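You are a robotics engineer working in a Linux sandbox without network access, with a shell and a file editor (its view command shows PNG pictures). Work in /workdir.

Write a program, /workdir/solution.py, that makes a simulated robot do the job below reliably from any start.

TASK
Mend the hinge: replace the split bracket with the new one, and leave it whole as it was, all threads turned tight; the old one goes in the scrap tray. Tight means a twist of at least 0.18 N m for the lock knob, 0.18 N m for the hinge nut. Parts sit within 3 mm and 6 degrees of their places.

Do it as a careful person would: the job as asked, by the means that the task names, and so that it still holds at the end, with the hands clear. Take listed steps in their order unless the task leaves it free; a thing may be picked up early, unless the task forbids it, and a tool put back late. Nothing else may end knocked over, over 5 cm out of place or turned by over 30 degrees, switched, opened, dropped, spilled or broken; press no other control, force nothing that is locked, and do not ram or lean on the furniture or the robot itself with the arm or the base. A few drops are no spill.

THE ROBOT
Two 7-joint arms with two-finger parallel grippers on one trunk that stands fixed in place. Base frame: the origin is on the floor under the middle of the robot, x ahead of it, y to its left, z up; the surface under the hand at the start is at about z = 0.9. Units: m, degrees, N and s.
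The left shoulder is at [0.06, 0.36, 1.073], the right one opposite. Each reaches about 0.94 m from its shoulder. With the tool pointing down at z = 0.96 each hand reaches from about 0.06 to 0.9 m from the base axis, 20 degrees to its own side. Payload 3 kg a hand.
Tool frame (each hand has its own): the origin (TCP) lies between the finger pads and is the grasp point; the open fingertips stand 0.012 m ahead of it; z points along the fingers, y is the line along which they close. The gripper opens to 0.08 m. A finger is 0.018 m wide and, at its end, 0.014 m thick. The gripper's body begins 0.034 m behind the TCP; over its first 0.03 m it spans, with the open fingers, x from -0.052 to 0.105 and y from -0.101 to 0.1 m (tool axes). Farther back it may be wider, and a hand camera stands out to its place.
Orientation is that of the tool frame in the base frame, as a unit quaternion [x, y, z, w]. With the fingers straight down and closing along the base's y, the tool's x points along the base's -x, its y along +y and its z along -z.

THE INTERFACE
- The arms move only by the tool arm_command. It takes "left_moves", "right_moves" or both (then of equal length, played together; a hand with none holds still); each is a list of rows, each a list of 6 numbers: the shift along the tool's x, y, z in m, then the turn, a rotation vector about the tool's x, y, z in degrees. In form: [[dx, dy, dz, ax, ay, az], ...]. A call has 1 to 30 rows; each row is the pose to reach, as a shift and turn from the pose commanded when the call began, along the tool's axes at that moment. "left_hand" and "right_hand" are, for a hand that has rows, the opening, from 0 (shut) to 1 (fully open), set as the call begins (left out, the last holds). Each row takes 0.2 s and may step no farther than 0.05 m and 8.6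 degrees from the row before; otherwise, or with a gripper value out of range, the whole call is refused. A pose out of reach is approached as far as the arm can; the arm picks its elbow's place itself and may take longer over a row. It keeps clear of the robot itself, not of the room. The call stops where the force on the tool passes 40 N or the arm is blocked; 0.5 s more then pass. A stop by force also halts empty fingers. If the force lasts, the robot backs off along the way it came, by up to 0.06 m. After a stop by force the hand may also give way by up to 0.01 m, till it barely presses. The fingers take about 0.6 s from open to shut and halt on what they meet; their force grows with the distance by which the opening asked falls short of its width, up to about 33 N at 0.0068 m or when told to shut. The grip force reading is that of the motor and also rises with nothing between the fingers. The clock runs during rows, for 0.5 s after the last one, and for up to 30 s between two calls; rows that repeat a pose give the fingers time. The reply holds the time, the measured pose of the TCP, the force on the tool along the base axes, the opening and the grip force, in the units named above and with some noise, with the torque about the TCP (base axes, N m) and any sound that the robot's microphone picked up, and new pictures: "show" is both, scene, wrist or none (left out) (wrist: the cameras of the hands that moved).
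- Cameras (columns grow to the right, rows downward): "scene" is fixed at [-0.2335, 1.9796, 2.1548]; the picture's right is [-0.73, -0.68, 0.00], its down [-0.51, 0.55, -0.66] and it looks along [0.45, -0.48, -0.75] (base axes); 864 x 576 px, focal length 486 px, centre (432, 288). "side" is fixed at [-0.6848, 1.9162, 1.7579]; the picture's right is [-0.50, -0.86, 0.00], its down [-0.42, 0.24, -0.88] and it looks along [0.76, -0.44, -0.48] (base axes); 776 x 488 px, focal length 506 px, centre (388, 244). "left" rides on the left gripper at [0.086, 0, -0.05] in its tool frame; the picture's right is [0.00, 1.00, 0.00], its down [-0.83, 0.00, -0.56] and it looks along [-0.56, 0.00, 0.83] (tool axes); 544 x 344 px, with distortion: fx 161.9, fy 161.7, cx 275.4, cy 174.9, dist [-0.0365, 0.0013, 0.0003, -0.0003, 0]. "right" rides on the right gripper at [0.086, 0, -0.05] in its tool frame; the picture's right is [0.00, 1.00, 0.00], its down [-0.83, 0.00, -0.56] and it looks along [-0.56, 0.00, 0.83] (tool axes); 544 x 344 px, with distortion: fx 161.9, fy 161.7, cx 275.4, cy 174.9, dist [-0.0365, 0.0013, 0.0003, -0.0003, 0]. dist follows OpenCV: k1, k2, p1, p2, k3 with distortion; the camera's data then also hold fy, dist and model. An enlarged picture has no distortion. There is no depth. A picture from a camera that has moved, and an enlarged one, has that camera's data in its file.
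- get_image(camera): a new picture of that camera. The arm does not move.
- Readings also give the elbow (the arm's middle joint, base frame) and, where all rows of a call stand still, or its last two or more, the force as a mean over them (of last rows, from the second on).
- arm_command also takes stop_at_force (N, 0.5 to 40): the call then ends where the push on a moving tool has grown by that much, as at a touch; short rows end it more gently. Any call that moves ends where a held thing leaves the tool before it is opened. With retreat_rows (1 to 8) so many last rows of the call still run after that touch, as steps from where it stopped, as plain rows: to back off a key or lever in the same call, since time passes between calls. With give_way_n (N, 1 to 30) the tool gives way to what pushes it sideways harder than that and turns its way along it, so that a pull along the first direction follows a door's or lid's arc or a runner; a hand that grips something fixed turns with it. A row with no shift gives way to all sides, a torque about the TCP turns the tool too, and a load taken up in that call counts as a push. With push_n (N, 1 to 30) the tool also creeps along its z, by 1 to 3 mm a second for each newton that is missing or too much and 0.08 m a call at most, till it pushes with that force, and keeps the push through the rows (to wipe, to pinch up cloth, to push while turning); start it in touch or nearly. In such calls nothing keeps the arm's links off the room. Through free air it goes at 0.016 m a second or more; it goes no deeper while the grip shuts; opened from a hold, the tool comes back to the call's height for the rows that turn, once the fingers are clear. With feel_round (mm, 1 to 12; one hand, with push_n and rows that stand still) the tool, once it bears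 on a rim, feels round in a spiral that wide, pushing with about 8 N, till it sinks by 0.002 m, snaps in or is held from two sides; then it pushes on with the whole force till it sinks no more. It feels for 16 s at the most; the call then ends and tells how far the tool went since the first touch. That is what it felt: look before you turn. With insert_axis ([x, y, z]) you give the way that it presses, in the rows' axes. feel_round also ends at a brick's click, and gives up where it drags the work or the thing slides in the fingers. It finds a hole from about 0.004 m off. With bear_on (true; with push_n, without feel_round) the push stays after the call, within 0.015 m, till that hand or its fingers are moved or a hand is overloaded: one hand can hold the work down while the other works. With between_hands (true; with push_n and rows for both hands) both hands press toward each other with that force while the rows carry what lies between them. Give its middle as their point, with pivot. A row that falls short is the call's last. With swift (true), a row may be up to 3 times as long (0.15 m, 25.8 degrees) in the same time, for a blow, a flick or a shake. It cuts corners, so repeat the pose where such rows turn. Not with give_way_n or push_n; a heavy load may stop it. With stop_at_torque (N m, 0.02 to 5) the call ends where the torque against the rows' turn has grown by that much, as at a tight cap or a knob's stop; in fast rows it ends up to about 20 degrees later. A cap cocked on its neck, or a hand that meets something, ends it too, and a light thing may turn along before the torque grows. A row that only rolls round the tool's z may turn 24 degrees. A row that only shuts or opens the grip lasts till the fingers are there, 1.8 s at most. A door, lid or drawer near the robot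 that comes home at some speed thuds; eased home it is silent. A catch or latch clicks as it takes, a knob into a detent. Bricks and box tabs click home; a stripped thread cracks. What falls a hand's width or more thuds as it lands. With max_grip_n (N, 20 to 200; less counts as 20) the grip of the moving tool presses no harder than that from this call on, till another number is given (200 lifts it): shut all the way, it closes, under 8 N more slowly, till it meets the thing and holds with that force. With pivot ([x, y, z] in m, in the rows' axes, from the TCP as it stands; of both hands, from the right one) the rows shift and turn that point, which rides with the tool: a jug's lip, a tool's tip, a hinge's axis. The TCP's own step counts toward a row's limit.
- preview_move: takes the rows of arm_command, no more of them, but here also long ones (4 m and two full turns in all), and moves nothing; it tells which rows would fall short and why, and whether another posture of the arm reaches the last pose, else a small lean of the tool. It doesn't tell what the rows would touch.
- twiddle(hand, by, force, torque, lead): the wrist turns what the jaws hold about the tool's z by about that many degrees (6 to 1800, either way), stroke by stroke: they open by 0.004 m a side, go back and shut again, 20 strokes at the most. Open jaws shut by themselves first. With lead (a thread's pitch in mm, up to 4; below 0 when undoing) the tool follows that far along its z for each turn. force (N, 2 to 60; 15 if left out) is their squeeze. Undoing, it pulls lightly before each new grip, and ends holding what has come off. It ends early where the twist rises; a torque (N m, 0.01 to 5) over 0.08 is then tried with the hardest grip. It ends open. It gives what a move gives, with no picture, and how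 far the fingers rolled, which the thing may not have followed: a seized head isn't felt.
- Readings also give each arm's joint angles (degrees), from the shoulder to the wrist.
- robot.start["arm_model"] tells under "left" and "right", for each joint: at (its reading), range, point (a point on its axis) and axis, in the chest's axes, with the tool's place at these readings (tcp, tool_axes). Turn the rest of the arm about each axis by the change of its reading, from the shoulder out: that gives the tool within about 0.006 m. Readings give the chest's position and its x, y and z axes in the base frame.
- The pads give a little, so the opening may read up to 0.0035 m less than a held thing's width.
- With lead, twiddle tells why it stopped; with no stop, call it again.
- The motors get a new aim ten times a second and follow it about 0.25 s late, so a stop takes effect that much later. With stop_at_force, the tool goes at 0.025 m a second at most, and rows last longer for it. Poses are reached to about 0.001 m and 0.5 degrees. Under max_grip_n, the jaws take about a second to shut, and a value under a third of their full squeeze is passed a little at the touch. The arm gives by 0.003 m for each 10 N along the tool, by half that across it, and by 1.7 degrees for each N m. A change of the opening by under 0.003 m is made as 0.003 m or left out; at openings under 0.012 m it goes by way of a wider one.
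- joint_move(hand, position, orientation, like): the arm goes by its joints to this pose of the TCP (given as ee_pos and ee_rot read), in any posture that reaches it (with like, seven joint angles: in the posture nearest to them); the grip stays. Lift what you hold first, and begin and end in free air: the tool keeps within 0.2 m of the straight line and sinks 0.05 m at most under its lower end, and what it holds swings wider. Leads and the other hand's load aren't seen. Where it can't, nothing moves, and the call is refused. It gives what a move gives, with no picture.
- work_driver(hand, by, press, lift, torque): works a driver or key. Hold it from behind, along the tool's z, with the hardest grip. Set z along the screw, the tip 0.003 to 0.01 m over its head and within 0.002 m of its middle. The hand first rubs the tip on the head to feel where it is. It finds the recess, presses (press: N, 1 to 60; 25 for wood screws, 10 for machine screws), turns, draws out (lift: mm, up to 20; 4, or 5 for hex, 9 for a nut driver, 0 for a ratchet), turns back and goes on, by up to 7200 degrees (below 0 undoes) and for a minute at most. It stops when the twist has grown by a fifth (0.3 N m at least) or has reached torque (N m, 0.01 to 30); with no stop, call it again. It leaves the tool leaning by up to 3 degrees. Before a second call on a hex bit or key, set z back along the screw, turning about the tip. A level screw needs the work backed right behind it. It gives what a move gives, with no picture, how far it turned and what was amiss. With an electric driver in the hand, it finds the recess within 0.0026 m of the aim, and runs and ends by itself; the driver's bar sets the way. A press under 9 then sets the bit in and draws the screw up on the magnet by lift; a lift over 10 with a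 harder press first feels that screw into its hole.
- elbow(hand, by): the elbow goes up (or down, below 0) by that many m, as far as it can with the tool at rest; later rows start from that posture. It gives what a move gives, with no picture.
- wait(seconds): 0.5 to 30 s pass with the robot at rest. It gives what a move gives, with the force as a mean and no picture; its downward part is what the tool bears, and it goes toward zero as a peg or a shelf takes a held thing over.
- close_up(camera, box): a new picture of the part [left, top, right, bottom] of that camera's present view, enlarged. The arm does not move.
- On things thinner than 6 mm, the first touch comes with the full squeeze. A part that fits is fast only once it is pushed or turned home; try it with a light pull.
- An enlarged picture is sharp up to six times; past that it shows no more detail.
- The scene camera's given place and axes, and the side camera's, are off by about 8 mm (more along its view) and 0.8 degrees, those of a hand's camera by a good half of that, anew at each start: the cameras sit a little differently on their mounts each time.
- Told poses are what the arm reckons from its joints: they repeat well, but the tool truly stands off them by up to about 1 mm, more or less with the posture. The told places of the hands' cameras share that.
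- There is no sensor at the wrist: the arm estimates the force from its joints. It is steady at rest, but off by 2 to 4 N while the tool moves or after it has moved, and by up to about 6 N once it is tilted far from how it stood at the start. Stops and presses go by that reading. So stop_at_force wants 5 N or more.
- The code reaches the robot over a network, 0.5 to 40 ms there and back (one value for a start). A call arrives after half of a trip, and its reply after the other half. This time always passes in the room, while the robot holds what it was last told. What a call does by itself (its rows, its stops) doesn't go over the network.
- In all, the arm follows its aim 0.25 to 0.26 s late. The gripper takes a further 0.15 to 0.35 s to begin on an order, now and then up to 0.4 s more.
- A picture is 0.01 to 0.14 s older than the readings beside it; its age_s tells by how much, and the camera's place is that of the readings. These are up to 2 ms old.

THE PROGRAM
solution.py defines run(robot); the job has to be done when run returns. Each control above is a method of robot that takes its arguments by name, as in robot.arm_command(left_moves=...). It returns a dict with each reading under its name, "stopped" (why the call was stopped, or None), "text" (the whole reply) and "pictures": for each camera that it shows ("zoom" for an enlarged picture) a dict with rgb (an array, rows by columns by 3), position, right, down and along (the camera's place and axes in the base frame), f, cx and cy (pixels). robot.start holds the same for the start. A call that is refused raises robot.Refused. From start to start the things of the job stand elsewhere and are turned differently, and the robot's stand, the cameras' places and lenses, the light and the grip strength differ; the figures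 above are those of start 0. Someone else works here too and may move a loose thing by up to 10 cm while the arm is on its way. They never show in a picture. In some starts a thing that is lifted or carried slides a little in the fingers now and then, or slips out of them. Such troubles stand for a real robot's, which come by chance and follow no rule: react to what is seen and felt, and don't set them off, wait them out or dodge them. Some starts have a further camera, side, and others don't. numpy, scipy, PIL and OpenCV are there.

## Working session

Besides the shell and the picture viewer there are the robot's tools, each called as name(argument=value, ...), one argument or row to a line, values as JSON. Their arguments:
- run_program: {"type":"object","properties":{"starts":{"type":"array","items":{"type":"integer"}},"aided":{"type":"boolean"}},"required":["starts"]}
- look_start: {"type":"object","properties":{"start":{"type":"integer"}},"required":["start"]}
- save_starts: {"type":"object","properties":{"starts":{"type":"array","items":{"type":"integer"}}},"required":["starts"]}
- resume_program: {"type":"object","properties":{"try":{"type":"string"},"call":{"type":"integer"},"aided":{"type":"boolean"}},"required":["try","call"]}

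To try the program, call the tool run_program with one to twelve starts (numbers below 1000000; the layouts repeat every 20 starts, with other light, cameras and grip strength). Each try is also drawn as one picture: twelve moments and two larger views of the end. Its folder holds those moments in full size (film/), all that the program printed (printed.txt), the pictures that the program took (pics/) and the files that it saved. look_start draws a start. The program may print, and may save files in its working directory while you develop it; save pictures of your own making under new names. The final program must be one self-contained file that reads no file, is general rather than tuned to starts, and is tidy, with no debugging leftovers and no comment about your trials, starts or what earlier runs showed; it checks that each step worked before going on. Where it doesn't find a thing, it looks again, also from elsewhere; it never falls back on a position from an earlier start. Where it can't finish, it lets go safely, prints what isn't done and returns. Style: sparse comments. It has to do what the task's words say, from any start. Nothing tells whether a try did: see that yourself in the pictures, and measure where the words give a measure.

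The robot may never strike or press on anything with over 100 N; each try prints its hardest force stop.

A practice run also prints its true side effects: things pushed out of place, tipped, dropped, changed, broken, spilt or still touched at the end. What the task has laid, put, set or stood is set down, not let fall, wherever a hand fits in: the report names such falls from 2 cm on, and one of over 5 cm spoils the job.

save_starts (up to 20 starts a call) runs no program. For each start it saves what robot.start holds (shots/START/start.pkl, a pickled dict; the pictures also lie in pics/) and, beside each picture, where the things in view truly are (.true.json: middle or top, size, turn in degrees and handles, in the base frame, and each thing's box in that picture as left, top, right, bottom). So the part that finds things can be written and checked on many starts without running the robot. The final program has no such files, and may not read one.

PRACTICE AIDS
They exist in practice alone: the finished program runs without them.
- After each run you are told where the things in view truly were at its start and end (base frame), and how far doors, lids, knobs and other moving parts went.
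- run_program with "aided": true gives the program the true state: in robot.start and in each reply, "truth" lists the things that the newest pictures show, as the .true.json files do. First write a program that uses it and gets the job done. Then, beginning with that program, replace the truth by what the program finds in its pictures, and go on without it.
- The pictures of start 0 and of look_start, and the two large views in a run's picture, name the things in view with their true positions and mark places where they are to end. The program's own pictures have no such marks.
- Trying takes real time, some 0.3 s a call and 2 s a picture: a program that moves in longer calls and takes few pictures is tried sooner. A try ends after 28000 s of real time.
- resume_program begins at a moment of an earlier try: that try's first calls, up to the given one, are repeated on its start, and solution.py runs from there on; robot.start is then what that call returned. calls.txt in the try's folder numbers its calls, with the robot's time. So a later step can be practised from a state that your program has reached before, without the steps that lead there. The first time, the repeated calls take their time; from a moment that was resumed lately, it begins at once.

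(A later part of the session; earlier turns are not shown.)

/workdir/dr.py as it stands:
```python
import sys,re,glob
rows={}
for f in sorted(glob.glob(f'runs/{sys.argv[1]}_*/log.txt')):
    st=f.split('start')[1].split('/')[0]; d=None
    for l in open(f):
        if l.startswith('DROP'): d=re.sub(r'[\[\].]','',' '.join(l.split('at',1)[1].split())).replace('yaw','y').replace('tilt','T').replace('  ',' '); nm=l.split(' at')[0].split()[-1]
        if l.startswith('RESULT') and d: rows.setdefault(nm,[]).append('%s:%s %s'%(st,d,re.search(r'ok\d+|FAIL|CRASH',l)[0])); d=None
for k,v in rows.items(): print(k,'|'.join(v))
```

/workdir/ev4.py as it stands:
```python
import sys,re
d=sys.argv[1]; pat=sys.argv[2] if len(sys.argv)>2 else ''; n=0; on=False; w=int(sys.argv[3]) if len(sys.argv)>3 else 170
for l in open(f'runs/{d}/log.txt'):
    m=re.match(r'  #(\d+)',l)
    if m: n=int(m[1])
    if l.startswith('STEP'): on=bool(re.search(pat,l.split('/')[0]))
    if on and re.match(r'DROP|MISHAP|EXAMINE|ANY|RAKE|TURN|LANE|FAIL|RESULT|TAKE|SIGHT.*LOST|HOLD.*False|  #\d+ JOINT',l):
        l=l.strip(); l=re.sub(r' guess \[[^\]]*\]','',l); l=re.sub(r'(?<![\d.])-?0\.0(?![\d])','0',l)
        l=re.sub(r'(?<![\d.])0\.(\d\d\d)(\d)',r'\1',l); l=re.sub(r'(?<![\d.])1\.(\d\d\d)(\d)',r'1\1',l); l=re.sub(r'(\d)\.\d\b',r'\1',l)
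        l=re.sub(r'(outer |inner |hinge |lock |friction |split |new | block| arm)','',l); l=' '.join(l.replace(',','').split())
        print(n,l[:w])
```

run_program(
  starts=[0,1,2,3,4,5,6,7,8,9],
  aided=true,
)

```text
start 0: the program ran to its end; ended at 1225 s after 782 calls; force stops 1, the hardest at 40 N; side effects: none; picture: runs/014_start0/film.png
truly, at the start (base frame, m): bracket middle [0.543, 0.311, 0.914], turned -132.0 degrees; friction ring middle [0.605, -0.04, 0.952], turned -90.0 degrees; spacer block middle [0.605, 0.047, 0.959], turned -90.0 degrees; handle arm middle [0.605, -0.113, 0.963], turned -90.0 degrees; hinge cheek middle [0.605, 0.014, 0.974], turned -90.0 degrees; lock knob middle [0.605, -0.041, 0.99], turned -90.0 degrees; hinge nut middle [0.605, 0.018, 0.986], turned -90.0 degrees; hinge nut middle [0.605, 0.076, 0.986], turned -90.0 degrees; split bracket middle [0.605, 0.037, 0.934], turned -90.0 degrees; hinge scrap top [0.54, -0.39, 0.904], turned -90.0 degrees; hinge stand middle [0.605, 0.015, 0.943], turned -90.0 degrees; scrap tray middle [0.54, -0.39, 0.915], turned -90.0 degrees; sanding block middle [0.77, -0.3, 0.915], turned -10.0 degrees; black filler strip middle [0.8, -0.196, 0.907], turned 9.0 degrees; black filler strip middle [0.8, -0.174, 0.907], turned 6.0 degrees; black filler strip middle [0.8, -0.152, 0.907], turned 3.0 degrees
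truly, at the end (base frame, m): 
truly, parts that move: vice screw bar turns from 0 (shut) to 200 (open) degrees: 0 at the start, 0 to 0 on the way, 0 at the end; vice jaw slides from 0 (shut) to 80 (open) mm: 0 at the start, 0 to 0 on the way, 0 at the end
t 1225 nut:ok1 nut:ok2 knob:ok1 chee:ok1 bloc:ok2 arm:ok1 ring:ok3 brac:ok1 fell:FAIL

start 1: the program ran to its end; ended at 1475 s after 837 calls; force stops 1, the hardest at 40 N; side effects: hinge knob on the floor; picture: runs/014_start1/film.png
truly, at the start (base frame, m): bracket middle [0.522, 0.402, 0.914], turned 26.0 degrees; friction ring middle [0.605, -0.04, 0.952], turned -90.0 degrees; spacer block middle [0.605, 0.047, 0.959], turned -90.0 degrees; handle arm middle [0.605, -0.114, 0.963], turned -90.0 degrees; hinge cheek middle [0.605, 0.014, 0.974], turned -90.0 degrees; lock knob middle [0.605, -0.042, 0.99], turned -90.0 degrees; hinge nut middle [0.605, 0.018, 0.986], turned -90.0 degrees; hinge nut middle [0.605, 0.076, 0.986], turned -90.0 degrees; split bracket middle [0.605, 0.037, 0.934], turned -90.0 degrees; hinge scrap top [0.54, -0.39, 0.904], turned -90.0 degrees; sanding block middle [0.77, -0.3, 0.915], turned -10.0 degrees; cracked cart bracket middle [0.78, 0.251, 0.919], turned -82.0 degrees; scrap tray middle [0.54, -0.39, 0.915], turned -90.0 degrees; hinge stand middle [0.605, 0.015, 0.943], turned -90.0 degrees; black filler strip middle [0.8, -0.196, 0.907], turned 9.0 degrees; black filler strip middle [0.8, -0.174, 0.907], turned 6.0 degrees
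truly, at the end (base frame, m): 
truly, parts that move: vice screw bar turns from 0 (shut) to 200 (open) degrees: 0 at the start, 0 to 0 on the way, 0 at the end; vice jaw slides from 0 (shut) to 80 (open) mm: 0 at the start, 0 to 0 on the way, 0 at the end
t 1476 nut:ok4 nut:FAIL knob:FAIL chee:ok1 bloc:ok1 arm:ok1 ring:ok1 brac:FAIL fell:ok3

start 2: the program ran to its end; ended at 2216 s after 1195 calls; force stops 0; side effects: none; picture: runs/014_start2/film.png
truly, at the start (base frame, m): bracket middle [0.498, 0.278, 0.914], turned 100.0 degrees; friction ring middle [0.605, -0.09, 0.952], turned -90.0 degrees; spacer block middle [0.605, -0.003, 0.959], turned -90.0 degrees; handle arm middle [0.605, -0.163, 0.963], turned -90.0 degrees; hinge cheek middle [0.605, -0.036, 0.974], turned -90.0 degrees; lock knob middle [0.605, -0.091, 0.99], turned -90.0 degrees; hinge nut middle [0.605, -0.032, 0.986], turned -90.0 degrees; hinge nut middle [0.605, 0.026, 0.986], turned -90.0 degrees; split bracket middle [0.605, -0.013, 0.934], turned -90.0 degrees; hinge scrap top [0.54, -0.44, 0.904], turned -90.0 degrees; cracked cart bracket middle [0.78, 0.201, 0.919], turned -82.0 degrees; hinge stand middle [0.605, -0.035, 0.943], turned -90.0 degrees; burred long bolt middle [0.78, 0.39, 0.906], turned 5.0 degrees; centre punch middle [0.748, 0.45, 0.906], turned -10.0 degrees; scrap tray middle [0.54, -0.44, 0.915], turned -90.0 degrees; spring clamp middle [0.902, 0.329, 0.912], turned -90.0 degrees
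truly, at the end (base frame, m): bracket middle [0.498, 0.278, 0.914], turned 100.0 degrees; friction ring middle [0.604, -0.09, 0.952], turned -86.0 degrees; spacer block middle [0.49, 0.082, 0.911], turned 180.0 degrees; handle arm middle [0.619, -0.17, 0.953], turned -116.0 degrees; hinge cheek middle [0.546, -0.037, 0.904], turned -92.0 degrees; lock knob middle [0.559, 0.261, 0.911], turned 109.0 degrees; hinge nut middle [0.48, 0.136, 0.908], turned 14.0 degrees; hinge nut middle [0.521, 0.135, 0.908], turned -84.0 degrees; split bracket middle [0.605, -0.013, 0.934], turned -90.0 degrees; hinge scrap top [0.54, -0.44, 0.904], turned -90.0 degrees; vice screw bar middle [0.362, 0.725, 0.952], turned to 0.0 degrees (shut 0.0, open 200.0); vice jaw middle [0.473, 0.725, 0.977], slid to 0.0 (shut 0.0, open 0.08); scrap tray middle [0.54, -0.44, 0.915], turned -90.0 degrees
truly, parts that move: vice screw bar turns from 0 (shut) to 200 (open) degrees: 0 at the start, 0 to 0 on the way, 0 at the end; vice jaw slides from 0 (shut) to 80 (open) mm: 0 at the start, 0 to 0 on the way, 0 at the end
t 2216 nut:ok4 nut:ok3 knob:ok2 chee:ok1 bloc:ok1 arm:ok1 ring:FAIL brac:FAIL fell:FAIL

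start 3: the program ran to its end; ended at 1527 s after 884 calls; force stops 1, the hardest at 40 N; side effects: none; picture: runs/014_start3/film.png
truly, at the start (base frame, m): bracket middle [0.36, 0.39, 0.914], turned 136.0 degrees; spacer block middle [0.455, 0.097, 0.959], turned -90.0 degrees; handle arm middle [0.455, -0.064, 0.963], turned -90.0 degrees; hinge cheek middle [0.455, 0.064, 0.974], turned -90.0 degrees; lock knob middle [0.455, 0.008, 0.99], turned -90.0 degrees; hinge nut middle [0.455, 0.068, 0.986], turned -90.0 degrees; hinge nut middle [0.455, 0.126, 0.986], turned -90.0 degrees; split bracket middle [0.455, 0.087, 0.934], turned -90.0 degrees; hinge scrap top [0.39, -0.34, 0.904], turned -90.0 degrees; sanding block middle [0.62, -0.25, 0.915], turned -10.0 degrees; black filler strip middle [0.65, -0.146, 0.907], turned 9.0 degrees; black filler strip middle [0.65, -0.124, 0.907], turned 6.0 degrees; black filler strip middle [0.65, -0.102, 0.907], turned 3.0 degrees; pale plywood board middle [0.65, -0.113, 0.903], turned -90.0 degrees; black filler strip middle [0.65, -0.08, 0.907], turned 0.0 degrees; scrap tray middle [0.39, -0.34, 0.915], turned -90.0 degrees
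truly, at the end (base frame, m): bracket middle [0.36, 0.39, 0.914], turned 136.0 degrees; friction ring middle [0.377, -0.049, 0.904], turned 15.0 degrees; spacer block middle [0.326, 0.113, 0.911], turned -103.0 degrees; handle arm middle [0.546, -0.042, 0.91], turned -90.0 degrees; hinge cheek middle [0.348, 0.068, 0.904], turned -102.0 degrees; lock knob middle [0.291, 0.051, 0.911], turned 22.0 degrees; hinge nut middle [0.33, 0.235, 0.908], turned -89.0 degrees; hinge nut middle [0.369, 0.234, 0.908], turned 17.0 degrees; split bracket middle [0.391, -0.341, 0.918], turned -90.0 degrees; hinge scrap top [0.39, -0.34, 0.904], turned -90.0 degrees; scrap tray middle [0.39, -0.34, 0.915], turned -90.0 degrees; centre punch middle [0.598, 0.55, 0.906], turned -10.0 degrees; vice jaw middle [0.323, 0.825, 0.977], slid to 0.0 (shut 0.0, open 0.08); burred long bolt middle [0.63, 0.49, 0.906], turned 5.0 degrees; vice screw bar middle [0.212, 0.825, 0.952], turned to 0.0 degrees (shut 0.0, open 200.0); cracked cart bracket middle [0.63, 0.301, 0.919], turned -82.0 degrees
truly, parts that move: vice jaw slides from 0 (shut) to 80 (open) mm: 0 at the start, 0 to 0 on the way, 0 at the end; vice screw bar turns from 0 (shut) to 200 (open) degrees: 0 at the start, 0 to 0 on the way, 0 at the end
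t 1527 nut:ok1 nut:ok6 knob:FAIL chee:ok2 bloc:ok1 arm:ok1 ring:ok1 brac:ok5 fell:FAIL

start 4: the program ran to its end; ended at 984 s after 610 calls; force stops 0; side effects: hinge knob on the floor; picture: runs/014_start4/film.png
truly, at the start (base frame, m): bracket middle [0.565, 0.256, 0.914], turned 103.0 degrees; spacer block middle [0.505, 0.047, 0.959], turned -90.0 degrees; handle arm middle [0.505, -0.114, 0.963], turned -90.0 degrees; hinge cheek middle [0.505, 0.014, 0.974], turned -90.0 degrees; lock knob middle [0.505, -0.042, 0.99], turned -90.0 degrees; hinge nut middle [0.505, 0.018, 0.986], turned -90.0 degrees; hinge nut middle [0.505, 0.076, 0.986], turned -90.0 degrees; split bracket middle [0.505, 0.037, 0.934], turned -90.0 degrees; hinge scrap top [0.44, -0.39, 0.904], turned -90.0 degrees; sanding block middle [0.67, -0.3, 0.915], turned -10.0 degrees; black filler strip middle [0.7, -0.196, 0.907], turned 9.0 degrees; black filler strip middle [0.7, -0.174, 0.907], turned 6.0 degrees; black filler strip middle [0.7, -0.152, 0.907], turned 3.0 degrees; pale plywood board middle [0.7, -0.163, 0.903], turned -90.0 degrees; black filler strip middle [0.7, -0.13, 0.907], turned 0.0 degrees; cracked cart bracket middle [0.68, 0.251, 0.919], turned -82.0 degrees
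truly, at the end (base frame, m): bracket middle [0.565, 0.256, 0.914], turned 103.0 degrees; friction ring middle [0.42, -0.145, 0.904], turned -179.0 degrees; spacer block middle [0.39, 0.152, 0.911], turned -180.0 degrees; handle arm middle [0.617, 0.002, 0.91], turned -90.0 degrees; hinge cheek middle [0.42, -0.005, 0.904], turned -83.0 degrees; lock knob middle [0.801, -0.153, 0.011], turned -52.0 degrees; hinge nut middle [0.453, 0.022, 0.908], turned 150.0 degrees; hinge nut middle [0.456, 0.048, 0.91], turned -165.0 degrees; split bracket middle [0.442, -0.391, 0.918], turned -90.0 degrees; hinge scrap top [0.44, -0.39, 0.904], turned -90.0 degrees; scrap tray middle [0.44, -0.39, 0.915], turned -90.0 degrees; vice jaw middle [0.373, 0.775, 0.977], slid to 0.0 (shut 0.0, open 0.08); vice screw bar middle [0.262, 0.775, 0.952], turned to 0.0 degrees (shut 0.0, open 200.0); centre punch middle [0.648, 0.5, 0.906], turned -10.0 degrees; burred long bolt middle [0.68, 0.44, 0.906], turned 5.0 degrees
truly, parts that move: vice jaw slides from 0 (shut) to 80 (open) mm: 0 at the start, 0 to 0 on the way, 0 at the end; vice screw bar turns from 0 (shut) to 200 (open) degrees: 0 at the start, 0 to 0 on the way, 0 at the end; welder switch turns from -25 (shut) to 25 (open) degrees: -25 at the start, -25 to -25 on the way, -25 at the end
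t 984 nut:ok1 nut:ok2 knob:FAIL chee:ok1 bloc:ok1 arm:ok1 ring:ok1 brac:ok1 fell:FAIL

start 5: the program ran to its end; ended at 1175 s after 712 calls; force stops 0; side effects: none; picture: runs/014_start5/film.png
truly, at the start (base frame, m): bracket middle [0.681, -0.117, 0.914], turned 83.0 degrees; spacer block middle [0.605, -0.003, 0.959], turned -90.0 degrees; handle arm middle [0.605, -0.164, 0.963], turned -90.0 degrees; hinge cheek middle [0.605, -0.036, 0.974], turned -90.0 degrees; lock knob middle [0.605, -0.092, 0.99], turned -90.0 degrees; hinge nut middle [0.605, -0.032, 0.986], turned -90.0 degrees; hinge nut middle [0.605, 0.026, 0.986], turned -90.0 degrees; split bracket middle [0.605, -0.013, 0.934], turned -90.0 degrees; hinge scrap top [0.54, -0.44, 0.904], turned -90.0 degrees; hinge stand middle [0.605, -0.035, 0.943], turned -90.0 degrees; scrap tray middle [0.54, -0.44, 0.915], turned -90.0 degrees; sanding block middle [0.77, -0.35, 0.915], turned -10.0 degrees; cracked cart bracket middle [0.78, 0.201, 0.919], turned -82.0 degrees; black filler strip middle [0.8, -0.246, 0.907], turned 9.0 degrees; black filler strip middle [0.8, -0.224, 0.907], turned 6.0 degrees; black filler strip middle [0.8, -0.202, 0.907], turned 3.0 degrees
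truly, at the end (base frame, m): bracket middle [0.688, -0.117, 0.914], turned 84.0 degrees; friction ring middle [0.518, -0.175, 0.904], turned 20.0 degrees; spacer block middle [0.491, 0.082, 0.911], turned 180.0 degrees; handle arm middle [0.698, 0.096, 0.91], turned -90.0 degrees; hinge cheek middle [0.458, -0.036, 0.904], turned -90.0 degrees; lock knob middle [0.494, 0.199, 0.911], turned -179.0 degrees; hinge nut middle [0.48, 0.134, 0.908], turned 177.0 degrees; hinge nut middle [0.521, 0.134, 0.908], turned 25.0 degrees; split bracket middle [0.542, -0.442, 0.918], turned -90.0 degrees; hinge scrap top [0.54, -0.44, 0.904], turned -90.0 degrees; vice screw bar middle [0.362, 0.725, 0.952], turned to 0.0 degrees (shut 0.0, open 200.0); vice jaw middle [0.473, 0.725, 0.977], slid to 0.0 (shut 0.0, open 0.08); scrap tray middle [0.54, -0.44, 0.915], turned -90.0 degrees
truly, parts that move: vice screw bar turns from 0 (shut) to 200 (open) degrees: 0 at the start, 0 to 0 on the way, 0 at the end; vice jaw slides from 0 (shut) to 80 (open) mm: 0 at the start, 0 to 0 on the way, 0 at the end
t 1175 tray:ok1 nut:ok1 nut:ok1 knob:ok1 chee:ok1 bloc:ok1 arm:ok2 ring:ok1 brac:ok1 fell:ok4

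start 6: the program ran to its end; ended at 1084 s after 661 calls; force stops 0; side effects: none; picture: runs/014_start6/film.png
truly, at the start (base frame, m): bracket middle [0.572, 0.289, 0.914], turned -144.0 degrees; spacer block middle [0.555, 0.047, 0.959], turned -90.0 degrees; handle arm middle [0.555, -0.114, 0.963], turned -90.0 degrees; hinge cheek middle [0.555, 0.014, 0.974], turned -90.0 degrees; lock knob middle [0.555, -0.042, 0.99], turned -90.0 degrees; hinge nut middle [0.555, 0.018, 0.986], turned -90.0 degrees; hinge nut middle [0.555, 0.076, 0.986], turned -90.0 degrees; split bracket middle [0.555, 0.037, 0.934], turned -90.0 degrees; hinge scrap top [0.49, -0.39, 0.904], turned -90.0 degrees; scrap tray middle [0.49, -0.39, 0.915], turned -90.0 degrees; hinge stand middle [0.555, 0.015, 0.943], turned -90.0 degrees; cracked cart bracket middle [0.73, 0.251, 0.919], turned -82.0 degrees; sanding block middle [0.72, -0.3, 0.915], turned -10.0 degrees; black filler strip middle [0.75, -0.174, 0.907], turned 6.0 degrees; black filler strip middle [0.75, -0.196, 0.907], turned 9.0 degrees; black filler strip middle [0.75, -0.152, 0.907], turned 3.0 degrees
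truly, at the end (base frame, m): bracket middle [0.572, 0.289, 0.914], turned -144.0 degrees; friction ring middle [0.47, -0.145, 0.904], turned 180.0 degrees; spacer block middle [0.442, 0.313, 0.911], turned 180.0 degrees; handle arm middle [0.405, -0.193, 0.91], turned -90.0 degrees; hinge cheek middle [0.436, -0.004, 0.913], turned -58.0 degrees; lock knob middle [0.43, 0.251, 0.911], turned 108.0 degrees; hinge nut middle [0.401, 0.066, 0.908], turned 89.0 degrees; split bracket middle [0.491, -0.39, 0.918], turned -90.0 degrees; hinge scrap top [0.49, -0.39, 0.904], turned -90.0 degrees; vice jaw middle [0.423, 0.775, 0.977], slid to 0.0 (shut 0.0, open 0.08); scrap tray middle [0.49, -0.39, 0.915], turned -90.0 degrees; vice screw bar middle [0.312, 0.775, 0.952], turned to 0.0 degrees (shut 0.0, open 200.0); centre punch middle [0.698, 0.5, 0.906], turned -10.0 degrees
truly, parts that move: vice jaw slides from 0 (shut) to 80 (open) mm: 0 at the start, 0 to 0 on the way, 0 at the end; vice screw bar turns from 0 (shut) to 200 (open) degrees: 0 at the start, 0 to 0 on the way, 0 at the end
t 1084 nut:ok1 nut:ok3 knob:ok1 chee:ok2 bloc:ok2 arm:ok1 ring:ok1 brac:ok1 fell:FAIL

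start 7: the program ran to its end; ended at 1310 s after 774 calls; force stops 0; side effects: hinge knob on the floor; picture: runs/014_start7/film.png
truly, at the start (base frame, m): bracket middle [0.399, 0.338, 0.914], turned -88.0 degrees; spacer block middle [0.505, 0.097, 0.959], turned -90.0 degrees; handle arm middle [0.505, -0.064, 0.963], turned -90.0 degrees; hinge cheek middle [0.505, 0.064, 0.974], turned -90.0 degrees; lock knob middle [0.505, 0.008, 0.99], turned -90.0 degrees; hinge nut middle [0.505, 0.068, 0.986], turned -90.0 degrees; hinge nut middle [0.505, 0.126, 0.986], turned -90.0 degrees; split bracket middle [0.505, 0.087, 0.934], turned -90.0 degrees; black filler strip middle [0.7, -0.146, 0.907], turned 9.0 degrees; black filler strip middle [0.7, -0.124, 0.907], turned 6.0 degrees; black filler strip middle [0.7, -0.102, 0.907], turned 3.0 degrees; pale plywood board middle [0.7, -0.113, 0.903], turned -90.0 degrees; black filler strip middle [0.7, -0.08, 0.907], turned 0.0 degrees; sanding block middle [0.67, -0.25, 0.915], turned -10.0 degrees; cracked cart bracket middle [0.68, 0.301, 0.919], turned -82.0 degrees; hinge stand middle [0.505, 0.065, 0.943], turned -90.0 degrees
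truly, at the end (base frame, m): bracket middle [0.399, 0.338, 0.914], turned -88.0 degrees; friction ring middle [0.42, -0.075, 0.904], turned 0.0 degrees; spacer block middle [0.39, 0.181, 0.911], turned -90.0 degrees; handle arm middle [0.598, -0.065, 0.91], turned -90.0 degrees; hinge cheek middle [0.358, -0.037, 0.904], turned -90.0 degrees; lock knob middle [0.113, 0.273, 0.016], turned -39.0 degrees; hinge nut middle [0.45, 0.065, 0.908], turned 14.0 degrees; hinge nut middle [0.46, 0.275, 0.908], turned 64.0 degrees; split bracket middle [0.44, -0.341, 0.918], turned -89.0 degrees; hinge scrap top [0.44, -0.34, 0.904], turned -90.0 degrees; scrap tray middle [0.44, -0.34, 0.915], turned -90.0 degrees; vice jaw middle [0.373, 0.825, 0.977], slid to 0.0 (shut 0.0, open 0.08); vice screw bar middle [0.262, 0.825, 0.952], turned to 0.0 degrees (shut 0.0, open 200.0); centre punch middle [0.648, 0.55, 0.906], turned -10.0 degrees; burred long bolt middle [0.68, 0.49, 0.906], turned 5.0 degrees
truly, parts that move: vice jaw slides from 0 (shut) to 80 (open) mm: 0 at the start, 0 to 0 on the way, 0 at the end; vice screw bar turns from 0 (shut) to 200 (open) degrees: 0 at the start, 0 to 0 on the way, 0 at the end
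t 1310 nut:ok1 nut:ok1 knob:FAIL chee:ok1 bloc:ok1 arm:ok1 ring:ok1 brac:ok1 fell:ok10

start 8: the program ran to its end; ended at 1219 s after 704 calls; force stops 0; side effects: none; picture: runs/014_start8/film.png
truly, at the start (base frame, m): bracket middle [0.481, 0.404, 0.914], turned -33.0 degrees; friction ring middle [0.505, 0.01, 0.952], turned -90.0 degrees; spacer block middle [0.505, 0.097, 0.959], turned -90.0 degrees; handle arm middle [0.505, -0.064, 0.963], turned -90.0 degrees; hinge cheek middle [0.505, 0.064, 0.974], turned -90.0 degrees; lock knob middle [0.505, 0.008, 0.99], turned -90.0 degrees; hinge nut middle [0.505, 0.068, 0.986], turned -90.0 degrees; hinge nut middle [0.505, 0.126, 0.986], turned -90.0 degrees; split bracket middle [0.505, 0.087, 0.934], turned -90.0 degrees; hinge scrap top [0.44, -0.34, 0.904], turned -90.0 degrees; cracked cart bracket middle [0.68, 0.301, 0.919], turned -82.0 degrees; sanding block middle [0.67, -0.25, 0.915], turned -10.0 degrees; hinge stand middle [0.505, 0.065, 0.943], turned -90.0 degrees; black filler strip middle [0.7, -0.146, 0.907], turned 9.0 degrees; black filler strip middle [0.7, -0.124, 0.907], turned 6.0 degrees; black filler strip middle [0.7, -0.102, 0.907], turned 3.0 degrees
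truly, at the end (base frame, m): bracket middle [0.481, 0.404, 0.914], turned -33.0 degrees; friction ring middle [0.58, -0.054, 0.904], turned 63.0 degrees; spacer block middle [0.431, 0.261, 0.911], turned -90.0 degrees; handle arm middle [0.356, -0.144, 0.91], turned -90.0 degrees; hinge cheek middle [0.359, 0.064, 0.904], turned -90.0 degrees; lock knob middle [0.382, 0.319, 0.911], turned -36.0 degrees; hinge nut middle [0.38, 0.235, 0.908], turned 19.0 degrees; hinge nut middle [0.355, 0.297, 0.913], turned -94.0 degrees; split bracket middle [0.442, -0.341, 0.918], turned -90.0 degrees; hinge scrap top [0.44, -0.34, 0.904], turned -90.0 degrees; scrap tray middle [0.44, -0.34, 0.915], turned -90.0 degrees; vice jaw middle [0.373, 0.825, 0.977], slid to 0.0 (shut 0.0, open 0.08); vice screw bar middle [0.262, 0.825, 0.952], turned to 0.0 degrees (shut 0.0, open 200.0); centre punch middle [0.648, 0.55, 0.906], turned -10.0 degrees; burred long bolt middle [0.68, 0.49, 0.906], turned 5.0 degrees
truly, parts that move: vice jaw slides from 0 (shut) to 80 (open) mm: 0 at the start, 0 to 0 on the way, 0 at the end; vice screw bar turns from 0 (shut) to 200 (open) degrees: 0 at the start, 0 to 0 on the way, 0 at the end
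t 1219 nut:FAIL nut:ok1 knob:ok1 chee:ok1 bloc:ok1 arm:ok1 ring:ok1 brac:ok3 fell:ok3

start 9: the program ran to its end; ended at 1835 s after 992 calls; force stops 0; side effects: none; picture: runs/014_start9/film.png
truly, at the start (base frame, m): bracket middle [0.382, 0.547, 0.914], turned -75.0 degrees; friction ring middle [0.455, 0.06, 0.952], turned -90.0 degrees; spacer block middle [0.455, 0.147, 0.959], turned -90.0 degrees; handle arm middle [0.455, -0.013, 0.963], turned -90.0 degrees; hinge cheek middle [0.455, 0.114, 0.974], turned -90.0 degrees; lock knob middle [0.455, 0.059, 0.99], turned -90.0 degrees; hinge nut middle [0.455, 0.118, 0.986], turned -90.0 degrees; hinge nut middle [0.455, 0.176, 0.986], turned -90.0 degrees; split bracket middle [0.455, 0.137, 0.934], turned -90.0 degrees; hinge scrap top [0.39, -0.29, 0.904], turned -90.0 degrees; cracked cart bracket middle [0.63, 0.351, 0.919], turned -82.0 degrees; black filler strip middle [0.65, -0.03, 0.907], turned 0.0 degrees; black filler strip middle [0.65, -0.052, 0.907], turned 3.0 degrees; black filler strip middle [0.65, -0.074, 0.907], turned 6.0 degrees; black filler strip middle [0.65, -0.096, 0.907], turned 9.0 degrees; pale plywood board middle [0.65, -0.063, 0.903], turned -90.0 degrees
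truly, at the end (base frame, m): bracket middle [0.382, 0.547, 0.914], turned -75.0 degrees; friction ring middle [0.454, 0.06, 0.952], turned -86.0 degrees; spacer block middle [0.297, 0.241, 0.911], turned -136.0 degrees; handle arm middle [0.545, 0.008, 0.91], turned -89.0 degrees; hinge cheek middle [0.309, 0.114, 0.904], turned -90.0 degrees; lock knob middle [0.331, 0.369, 0.911], turned -36.0 degrees; hinge nut middle [0.349, 0.289, 0.908], turned 17.0 degrees; hinge nut middle [0.304, 0.32, 0.913], turned -88.0 degrees; split bracket middle [0.455, 0.137, 0.934], turned -90.0 degrees; hinge scrap top [0.39, -0.29, 0.904], turned -90.0 degrees; scrap tray middle [0.39, -0.29, 0.915], turned -90.0 degrees; centre punch middle [0.598, 0.6, 0.906], turned -10.0 degrees; burred long bolt middle [0.63, 0.54, 0.906], turned 5.0 degrees; vice jaw middle [0.323, 0.875, 0.977], slid to 0.0 (shut 0.0, open 0.08); cracked cart bracket middle [0.63, 0.351, 0.919], turned -82.0 degrees
truly, parts that move: vice jaw slides from 0 (shut) to 80 (open) mm: 0 at the start, 0 to 0 on the way, 0 at the end; vice screw bar turns from 0 (shut) to 200 (open) degrees: 0 at the start, 0 to 0 on the way, 0 at the end
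t 1835 nut:FAIL nut:ok2 knob:ok1 chee:ok1 bloc:FAIL arm:ok1 ring:FAIL brac:FAIL fell:ok2
```

```bash
cd /workdir; python3 dr.py 014 | sed 's/ y -\?[0-9]* / /g'; grep -H '^FAIL' runs/014_*/log.txt | sed 's/runs.014_start//; s/.log.txt:FAIL//'; for s in 1 4 7 3; do echo "== $s"; python3 ev4.py 014_start$s 'knob' 120 | grep -v ANY | head -14; done
```

```text
nut 0:116 51 110 -> 116 51 8 T 0 ok1|0: 57 69 110 -> 58 70 8 T 0 ok2|1:115 36 110 -> 115 71 8 T 180 ok4|1: 58 29 110 -> 295 131 13 T 90 FAIL|2:115 17 111 -> 122 150 8 T 180 ok4|2: 58 37 110 -> 59 76 8 T 180 ok3|3:116 82 110 -> 115 82 8 T 0 ok1|3: 59 12 110 -> 58 12 86 T 1 ok6|4:115 34 110 -> 115 33 22 T 0 ok1|4: 58 24 110 -> 62 52 8 T 180 ok2|5:116 19 110 -> 119 84 8 T 0 ok1|5: 58 3 110 -> 58 0 92 T 0 ok1|6:117 52 110 -> 117 53 8 T 0 ok1|6: 58 42 110 -> 58 94 8 T 180 ok3|7:116 72 109 -> 116 72 8 T 0 ok1|7: 58 55 109 -> 58 55 8 T 0 ok1|8:116 4 109 -> 53 87 8 T 180 FAIL|8: 58 86 110 -> 58 86 8 T 0 ok1|9:116 3 110 -> 129 125 8 T 180 FAIL|9: 59 82 110 -> 59 82 8 T 0 ok2
knob 0:26 65 95 -> 26 65 11 T 0 ok1|1: 1 31 95 -> 111 -451 -878 T 93 FAIL|2:-1 26 95 -> -13 137 15 T 46 ok2|3:-2 67 95 -> 42 122 11 T 180 FAIL|4:-0 30 95 -> -113 -296 -889 T 180 FAIL|5:-1 79 95 -> -1 79 11 T 0 ok1|6:-1 96 95 -> -0 95 11 T 0 ok1|7:-1 33 95 -> 263 392 -884 T 48 FAIL|8: 1 77 94 -> 2 77 11 T 0 ok1|9: 2 69 95 -> 2 70 11 T 0 ok1
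cheek 0:-19 68 96 -> 33 78 4 T 0 ok1|1:-0 21 95 -> 52 75 4 T 180 ok1|2: 0 60 96 -> 53 59 4 T 0 ok1|3:-1 4 96 -> 54 8 85 T 36 ok2|4:-14 22 95 -> 35 85 4 T 180 ok1|5: 0 77 95 -> 54 77 4 T 0 ok1|6:-7 24 96 -> 45 69 13 T 174 ok2|7:-0 -1 94 -> 54 -0 74 T 0 ok1|8: 0 8 95 -> 58 88 4 T 180 ok1|9:-0 5 96 -> 81 47 13 T 28 ok1
block 0:103 0 95 -> 103 0 95 T 0 ok2|1:91 5 95 -> 95 47 17 T 119 ok1|2:87 0 82 -> 87 0 59 T 0 ok1|3:94 2 95 -> 98 104 11 T 0 ok1|4:87 0 80 -> 87 -0 59 T 0 ok1|5:87 -0 70 -> 86 -1 59 T 0 ok1|6:137 22 97 -> 139 34 31 T 61 ok2|7:117 53 95 -> 117 53 11 T 0 ok1|8:144 11 95 -> 144 11 59 T 0 ok1|9:130 7 95 -> 181 158 11 T 180 FAIL
arm 0: 0 -0 84 -> -73 0 62 T 0 ok1|1:-10 22 95 -> -85 67 13 T 178 ok1|2: 2 10 94 -> -75 -18 51 T 35 ok1|3: 0 -1 83 -> -73 0 63 T 0 ok1|4: 1 -10 95 -> -88 -72 10 T 180 ok1|5:-4 10 95 -> -83 -12 61 T 42 ok2|6:-1 -1 75 -> -74 -0 63 T 0 ok1|7: -0 -28 95 -> -67 -68 10 T 180 ok1|8:-31 58 94 -> -99 94 10 T 0 ok1|9:-3 10 95 -> -75 -17 51 T 37 ok1
ring 0:-23 19 95 -> -45 42 17 T 167 ok3|1:-7 5 96 -> -48 31 18 T 180 ok1|3:-17 16 96 -> -59 74 4 T 180 ok1|4: 0 -0 89 -> 0 -1 52 T 0 ok1|5:-6 7 95 -> -28 63 10 T 164 ok1|6: 0 -0 77 -> 0 0 52 T 0 ok1|7:-1 -1 70 -> -0 -1 52 T 0 ok1|8:-16 -20 95 -> -47 -66 4 T 180 ok1
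bracket 0:-0 -0 43 -> unseen ok1|1:-20 3 96 -> 61 33 37 T 116 FAIL|3:-35 5 95 -> 43 57 25 T 173 ok5|4:-0 -0 43 -> 77 0 34 T 0 ok1|5:-5 0 95 -> 72 -0 99 T 0 ok1|6: 0 -0 70 -> 76 1 34 T 0 ok1|7:-0 0 51 -> 77 0 34 T 0 ok1|8:-29 4 96 -> 52 57 25 T 177 ok3
0 no good grip on the outer hinge nut
1 the inner hinge nut wasn't found
1 the lock knob wasn't found
1 no good grip on the split bracket
2 too many mishaps (dev)
2 the split bracket isn't where it was
2 too many mishaps (dev)
3 the lock knob wasn't found
3 no good grip on the spacer block
4 the lock knob wasn't found
4 too many mishaps (dev)
6 the outer hinge nut lies out of reach
7 the lock knob wasn't found
8 the outer hinge nut wasn't found
9 too many mishaps (dev)
9 the spacer block wasn't found
9 too many mishaps (dev)
9 the split bracket isn't where it was
== 1
264 TAKE knob left [0 72 0] [604 -040 978 | 90 0 0]
297 DROP knob at [ 1. 31. 95.] -> [ 111. -451. -878.] yaw 34 tilt 93
297 MISHAP slipped out of the fingers
308 EXAMINE knob 0.52- [603 -044 959 | 49 0 0] mid [ 603 -044 970] TRUE [1.048 0.065 0.02] yaw 32 tilt 90
315 EXAMINE knob 0.33- [683 009 910 | -21 0 0] mid [683 009 922] TRUE [1.048 0.065 0.02] yaw 32 tilt 90
323 EXAMINE knob 0.39- [563 -208 907 | 0 0 0] mid [ 563 -208 918] TRUE [1.048 0.065 0.02] yaw 32 tilt 90
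330 EXAMINE knob 0.33 [394 108 921 | 23 66 20] mid [405 108 926] TRUE [1.048 0.065 0.02] yaw 32 tilt 90
337 EXAMINE knob 0.39- [392 116 952 | -28 65 -27] mid [402 116 956] TRUE [1.048 0.065 0.02] yaw 32 tilt 90
337 FAIL the knob wasn't found
337 RESULT take off the knob FAIL ['#299 slipped out of fingers']
== 4
159 TAKE knob right [0 216 0] [505 -039 978 | 90 0 0]
192 DROP knob at [-0. 30. 95.] -> [-113. -296. -889.] yaw -52 tilt 180
192 MISHAP slipped out of the fingers
203 EXAMINE knob 0.40- [454 -059 985 | -177 0 0] mid [ 454 -059 997] TRUE [0.801 -0.153 0.011] yaw -52 tilt 180
210 EXAMINE knob 0.28- [385 009 913 | -18 0 0] mid [385 009 924] TRUE [0.801 -0.153 0.011] yaw -52 tilt 180
217 EXAMINE knob 0.30- [565 013 906 | -35 0 0] mid [565 013 0.918 ] TRUE [0.801 -0.153 0.011] yaw -52 tilt 180
224 EXAMINE knob 0.27- [391 -192 923 | 12 0 0] mid [ 391 -192 935] TRUE [0.801 -0.153 0.011] yaw -52 tilt 180
224 FAIL the knob wasn't found
224 RESULT take off the knob FAIL ['#194 slipped out of fingers']
== 7
198 #198 JOINT right [-27 -39 -0 136 -0 83 -14] None
198 TAKE knob left [0 72 0] [504 009 978 | 90 0 0]
230 DROP knob at [-1. 33. 95.] -> [ 263. 392. -884.] yaw -39 tilt 48
230 MISHAP slipped out of the fingers
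241 EXAMINE knob 0.44- [506 -014 945 | 55 0 0] mid [ 506 -014 0.957 ] TRUE [0.113 0.273 0.016] yaw -39 tilt 48
248 EXAMINE knob 0.38- [407 015 902 | 8 0 0] mid [407 015 914] TRUE [0.113 0.273 0.016] yaw -39 tilt 48
255 EXAMINE knob 0.38- [561 007 921 | 18 0 0] mid [561 007 933] TRUE [0.113 0.273 0.016] yaw -39 tilt 48
262 EXAMINE knob 0.46- [415 188 903 | -27 10 21] mid [415 183 914] TRUE [0.113 0.273 0.016] yaw -39 tilt 48
262 FAIL the knob wasn't found
262 RESULT take off the knob FAIL ['#198 jm' '#232 slipped out of fingers']
== 3
282 TAKE knob left [0 72 0] [454 010 978 | 91 0 0]
315 DROP knob at [-2. 67. 95.] -> [ 42. 122. 11.] yaw 16 tilt 180
315 MISHAP slipped out of the fingers
326 EXAMINE knob 0.39- [362 037 950 | 47 0 0] mid [362 037 962] TRUE [0.333 0.052 0.911] yaw 16 tilt 180
333 EXAMINE knob 0.40- [567 -009 911 | 6 0 0] mid [ 567 -009 922] TRUE [0.333 0.052 0.911] yaw 16 tilt 180
340 EXAMINE knob 0.30- [406 213 924 | -5 0 0] mid [406 213 936] TRUE [0.333 0.052 0.911] yaw 16 tilt 180
347 EXAMINE knob 0.33 [439 -265 913 | 51 42 39] mid [ 448 -265 0.92 ] TRUE [0.333 0.052 0.911] yaw 16 tilt 180
355 EXAMINE knob 0.26- [446 -270 895 | 48 43 37] mid [ 455 -270 901] TRUE [0.333 0.052 0.911] yaw 16 tilt 180
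355 FAIL the knob wasn't found
355 RESULT take off the knob FAIL ['#317 slipped out of fingers']
```

```bash
cd /workdir && f() { echo "== $1 $2"; python3 ev4.py 014_start$1 "$2" 118 | grep -v 'ANY\|JOINT\|RESULT\|slipped\|LANE F' | sed 's/ mid \[[^]]*\]//; s/EXAMINE/EX/' | head -$3; }; f 0 'gather' 16; f 2 'ring' 9; f 9 'outer' 16; f 8 outer 14
```

```text
== 0 gather
547 EX nut 0.95 [555 080 900 | -75 0 0]
554 EX nut 0.95 [555 080 900 | -15 0 0]
554 RAKE nut [555 080 900 | -15 0 0]
572 EX nut 0.92 [542 083 900 | -15 0 0]
579 EX nut 0.99 [551 083 903 | -15 -39 6]
579 TURN_UP nut [551 083 903 | -15 -39 6]
579 TURNED False
579 RAKE nut [551 083 903 | -15 -39 6]
594 EX nut 0.89 [550 083 902 | -15 -26 7]
601 EX nut 0.99 [552 083 904 | -17 -39 9]
601 TURN_UP nut [552 083 904 | -17 -39 9]
601 TURNED False
601 RAKE nut [552 083 904 | -17 -39 9]
608 MISHAP the fingers met something over the nut
617 EX nut 0.95 [553 084 903 | -17 -31 10]
624 EX nut 0.99 [555 084 903 | -18 -39 12]
== 2 ring
545 EX handle 0.57 [648 -107 910 | 63 25 22] TRUE [0.623 -0.165 0.951] yaw -117 tilt 35
552 EX handle 0.87 [647 -108 910 | 63 25 22] TRUE [0.623 -0.165 0.951] yaw -117 tilt 35
552 RAKE handle [647 -108 910 | 63 25 22]
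559 MISHAP the fingers met something over the handle
567 EX handle 0.56 [643 -108 912 | 64 25 27] TRUE [0.62 -0.167 0.952] yaw -115 tilt 39
574 EX handle 0.86 [643 -108 911 | 64 25 27] TRUE [0.62 -0.167 0.952] yaw -115 tilt 39
574 RAKE handle [643 -108 911 | 64 25 27]
581 MISHAP the fingers met something over the handle
589 EX handle 0.55 [641 -110 913 | 64 26 31] TRUE [0.619 -0.169 0.953] yaw -115 tilt 43
== 9 outer
71 TAKE nut right [0 240 0] [455 176 977 | 90 0 0]
102 DROP nut at [116. 3. 110.] -> [129. 125. 8.] yaw 150 tilt 180
113 EX nut 0.66 [330 189 900 | 179 0 0] TRUE [0.33 0.189 0.908] yaw 150 tilt 180
120 EX nut 0.66 [330 189 915 | -30 -0 179] TRUE [0.33 0.189 0.908] yaw 150 tilt 180
120 TURN_UP nut [330 189 915 | -30 -0 179]
145 EX nut 0.52 [309 321 919 | 29 40 -169] TRUE [0.304 0.32 0.913] yaw -88 tilt 90
152 EX nut 0.35 [311 319 912 | 179 89 -1] TRUE [0.304 0.32 0.913] yaw -88 tilt 90
152 TURNED True
152 TURN_UP nut [311 319 912 | 179 89 -1]
153 MISHAP out of reach
156 TURN_UP nut [311 319 912 | 179 89 -1]
157 MISHAP out of reach
160 TURN_UP nut [311 319 912 | 179 89 -1]
161 MISHAP out of reach
164 TURN_UP nut [311 319 912 | 179 89 -1]
165 MISHAP out of reach
== 8 outer
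55 TAKE nut right [0 240 0] [505 125 978 | 90 0 0]
94 DROP nut at [116. 4. 109.] -> [53. 87. 8.] yaw 22 tilt 180
105 EX nut 0.67 [418 063 900 | 30 0 0] TRUE [0.418 0.063 0.908] yaw 22 tilt 180
112 EX nut 0.69 [418 063 916 | -30 -0 180] TRUE [0.418 0.063 0.908] yaw 22 tilt 180
112 TURN_UP nut [418 063 916 | -30 -0 180]
135 EX nut 0.49 [330 165 923 | -175 89 9] TRUE [0.355 0.297 0.913] yaw -94 tilt 90
142 EX nut 0.45- [330 164 925 | -175 89 9] TRUE [0.355 0.297 0.913] yaw -94 tilt 90
149 EX nut 0.28- [393 190 920 | 0 0 0] TRUE [0.355 0.297 0.913] yaw -94 tilt 90
156 EX nut 0.36- [414 389 905 | 0 0 0] TRUE [0.355 0.297 0.913] yaw -94 tilt 90
163 EX nut 0.37- [533 213 893 | 0 0 0] TRUE [0.505 0.068 0.986] yaw -90 tilt 0
163 FAIL the nut wasn't found
```

```bash
cd /workdir && f() { echo "== $1 $2"; python3 ev4.py 014_start$1 "$2" 108 | grep -v 'JOINT\|RESULT\|slipped\|LANE F' | grep -v "${4:-ANY}" | sed 's/ mid \[[^]]*\]//; s/EXAMINE/EX/' | head -$3; }; f 3 'gather' 14;  f 1 'scrap the' 13; f 9 'spacer' 10 xx; f 3 knob 4 xx; f 6 gather 8; f 7 gather 40 | grep -v EX
```

```text
== 3 gather
705 EX cheek 0.33 [332 016 900 | 82 0 0] TRUE [0.339 0.069 0.904] yaw -97 tilt 180
712 EX cheek 0.88 [332 016 900 | 82 0 0] TRUE [0.339 0.069 0.904] yaw -97 tilt 180
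715 TAKE cheek left [0.03 180 0] [332 016 900 | 82 0 0]
724 MISHAP the fingers met something at the cheek
731 EX spacer 0.99 [311 113 900 | 76 0 0] TRUE [0.312 0.113 0.911] yaw -104 tilt 0
738 EX spacer 0.93 [311 113 900 | 76 0 0] TRUE [0.312 0.113 0.911] yaw -104 tilt 0
738 RAKE spacer [311 113 900 | 76 0 0]
756 EX spacer 0.95 [324 114 900 | 76 0 0] TRUE [0.324 0.114 0.911] yaw -103 tilt 0
763 EX spacer 0.92 [324 114 900 | 76 0 0] TRUE [0.324 0.114 0.911] yaw -103 tilt 0
763 RAKE spacer [324 114 900 | 76 0 0]
778 EX spacer 0.93 [310 113 900 | 76 0 0] TRUE [0.311 0.113 0.911] yaw -103 tilt 0
785 EX spacer 0.94 [310 113 900 | 76 0 0] TRUE [0.311 0.113 0.911] yaw -103 tilt 0
785 RAKE spacer [310 113 900 | 76 0 0]
800 EX spacer 0.94 [325 113 900 | 76 0 0] TRUE [0.325 0.113 0.911] yaw -103 tilt 0
== 1 scrap the
476 EX scrap tray 0.96 [542 -392 899 | 89 0 0] TRUE [0.54 -0.39 0.915] yaw -90 tilt 0
476 TAKE bracket right [0.07 0 0] [604 -040 920 | 89 0 0]
490 DROP bracket at [-20. 3. 96.] -> [61. 33. 37.] yaw -94 tilt 116
500 EX scrap tray 0.98 [542 -392 899 | 89 0 0] TRUE [0.54 -0.39 0.915] yaw -90 tilt 0
506 EX bracket 0.64 [580 -056 942 | 85 1 -114] TRUE [0.573 0.021 0.937] yaw -94 tilt 116
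513 EX bracket 0.66 [580 -056 944 | 85 1 -114] TRUE [0.573 0.021 0.937] yaw -94 tilt 11
513 RAKE bracket [580 -056 944 | 85 1 -114]
528 EX bracket 0.39 [551 -054 928 | 83 1 55] TRUE [0.571 0.021 0.936] yaw -96 tilt 126
535 EX bracket 0.81 [550 -054 930 | 83 1 55] TRUE [0.571 0.021 0.936] yaw -96 tilt 126
535 RAKE bracket [550 -054 930 | 83 1 55]
553 EX bracket 0.39 [538 -051 917 | 82 -1 43] TRUE [0.557 0.023 0.93] yaw -97 tilt 13
560 EX bracket 0.82 [538 -051 918 | 83 -1 43] TRUE [0.557 0.023 0.93] yaw -97 tilt 134
560 RAKE bracket [538 -051 918 | 83 -1 43]
== 9 spacer
345 TAKE spacer left [0 180 0] [455 147 947 | 90 0 0]
359 DROP spacer at [130. 7. 95.] -> [181. 158. 11.] yaw -136 tilt 180
369 ANY 0.52 [334 233 903 | 43 -0 -76] flat 0.65
369 EX spacer 0.65- [403 173 893 | 92 0 0] TRUE [0.297 0.241 0.911] yaw -136 tilt 180
376 ANY 0.51 [452 288 920 | 93 9 5] flat 0.33
376 EX spacer 0.33- [565 208 907 | 9 0 0] TRUE [0.297 0.241 0.911] yaw -136 tilt 180
383 ANY 0.51 [402 110 937 | 88 -0 112] flat 0.26
383 EX spacer 0.26- [395 009 897 | 0 0 0] TRUE [0.297 0.241 0.911] yaw -136 tilt 180
389 ANY 0.53 [453 289 922 | 89 0 0] flat 0.35
389 EX spacer 0.35- [402 402 904 | 4 -12 6] TRUE [0.297 0.241 0.911] yaw -136 tilt 180
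== 3 knob
282 TAKE knob left [0 72 0] [454 010 978 | 91 0 0]
315 DROP knob at [-2. 67. 95.] -> [ 42. 122. 11.] yaw 16 tilt 180
326 ANY 0.96 [331 051 891 | 51 0 0] flat 0.39
326 EX knob 0.39- [362 037 950 | 47 0 0] TRUE [0.333 0.052 0.911] yaw 16 tilt 180
== 6 gather
519 EX spacer 0.48 [512 099 935 | 88 -0 120] TRUE [0.521 0.099 0.931] yaw -91 tilt 61
526 EX spacer 0.66 [511 099 936 | 88 -0 120] TRUE [0.521 0.099 0.931] yaw -91 tilt 61
526 RAKE spacer [511 099 936 | 88 -0 120]
544 EX spacer 0.51 [520 105 928 | 108 11 -120] TRUE [0.511 0.102 0.924] yaw -72 tilt 1
551 EX spacer 0.66 [520 105 929 | 108 11 -120] TRUE [0.511 0.102 0.924] yaw -72 tilt 121
551 RAKE spacer [520 105 929 | 108 11 -120]
567 EX spacer 0.94 [500 099 899 | 97 0 0] TRUE [0.501 0.099 0.911] yaw -82 tilt 180
574 EX spacer 0.93 [500 099 899 | 98 0 0] TRUE [0.501 0.099 0.911] yaw -82 tilt 180
== 7 gather
507 RAKE spacer [452 126 900 | 90 0 0]
510 TAKE nut left [0 315 0] [420 175 900 | -0 0 0]
530 LANE True [-083 000 0. ]
545 RAKE spacer [451 126 900 | 90 0 0]
567 RAKE spacer [433 125 900 | 90 0 0]
589 TAKE spacer left [0 180 0] [369 125 900 | 89 0 0]
623 RAKE handle [587 013 900 | 78 0 0]
646 TAKE handle right [-0.068 0 0] [658 013 900 | 78 0 0]
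655 MISHAP the fingers met something at the handle
673 TAKE handle left [-0.09 180 0] [658 013 900 | 78 0 0]
682 MISHAP the fingers met something at the handle
698 TAKE handle right [-0.09 0 0] [658 013 900 | 78 0 0]
707 MISHAP the fingers met something at the handle
725 TAKE handle left [-0.068 180 0] [658 013 900 | 78 0 0]
760 TAKE nut left [0 255 -20] [449 067 900 | 105 0 0]
```

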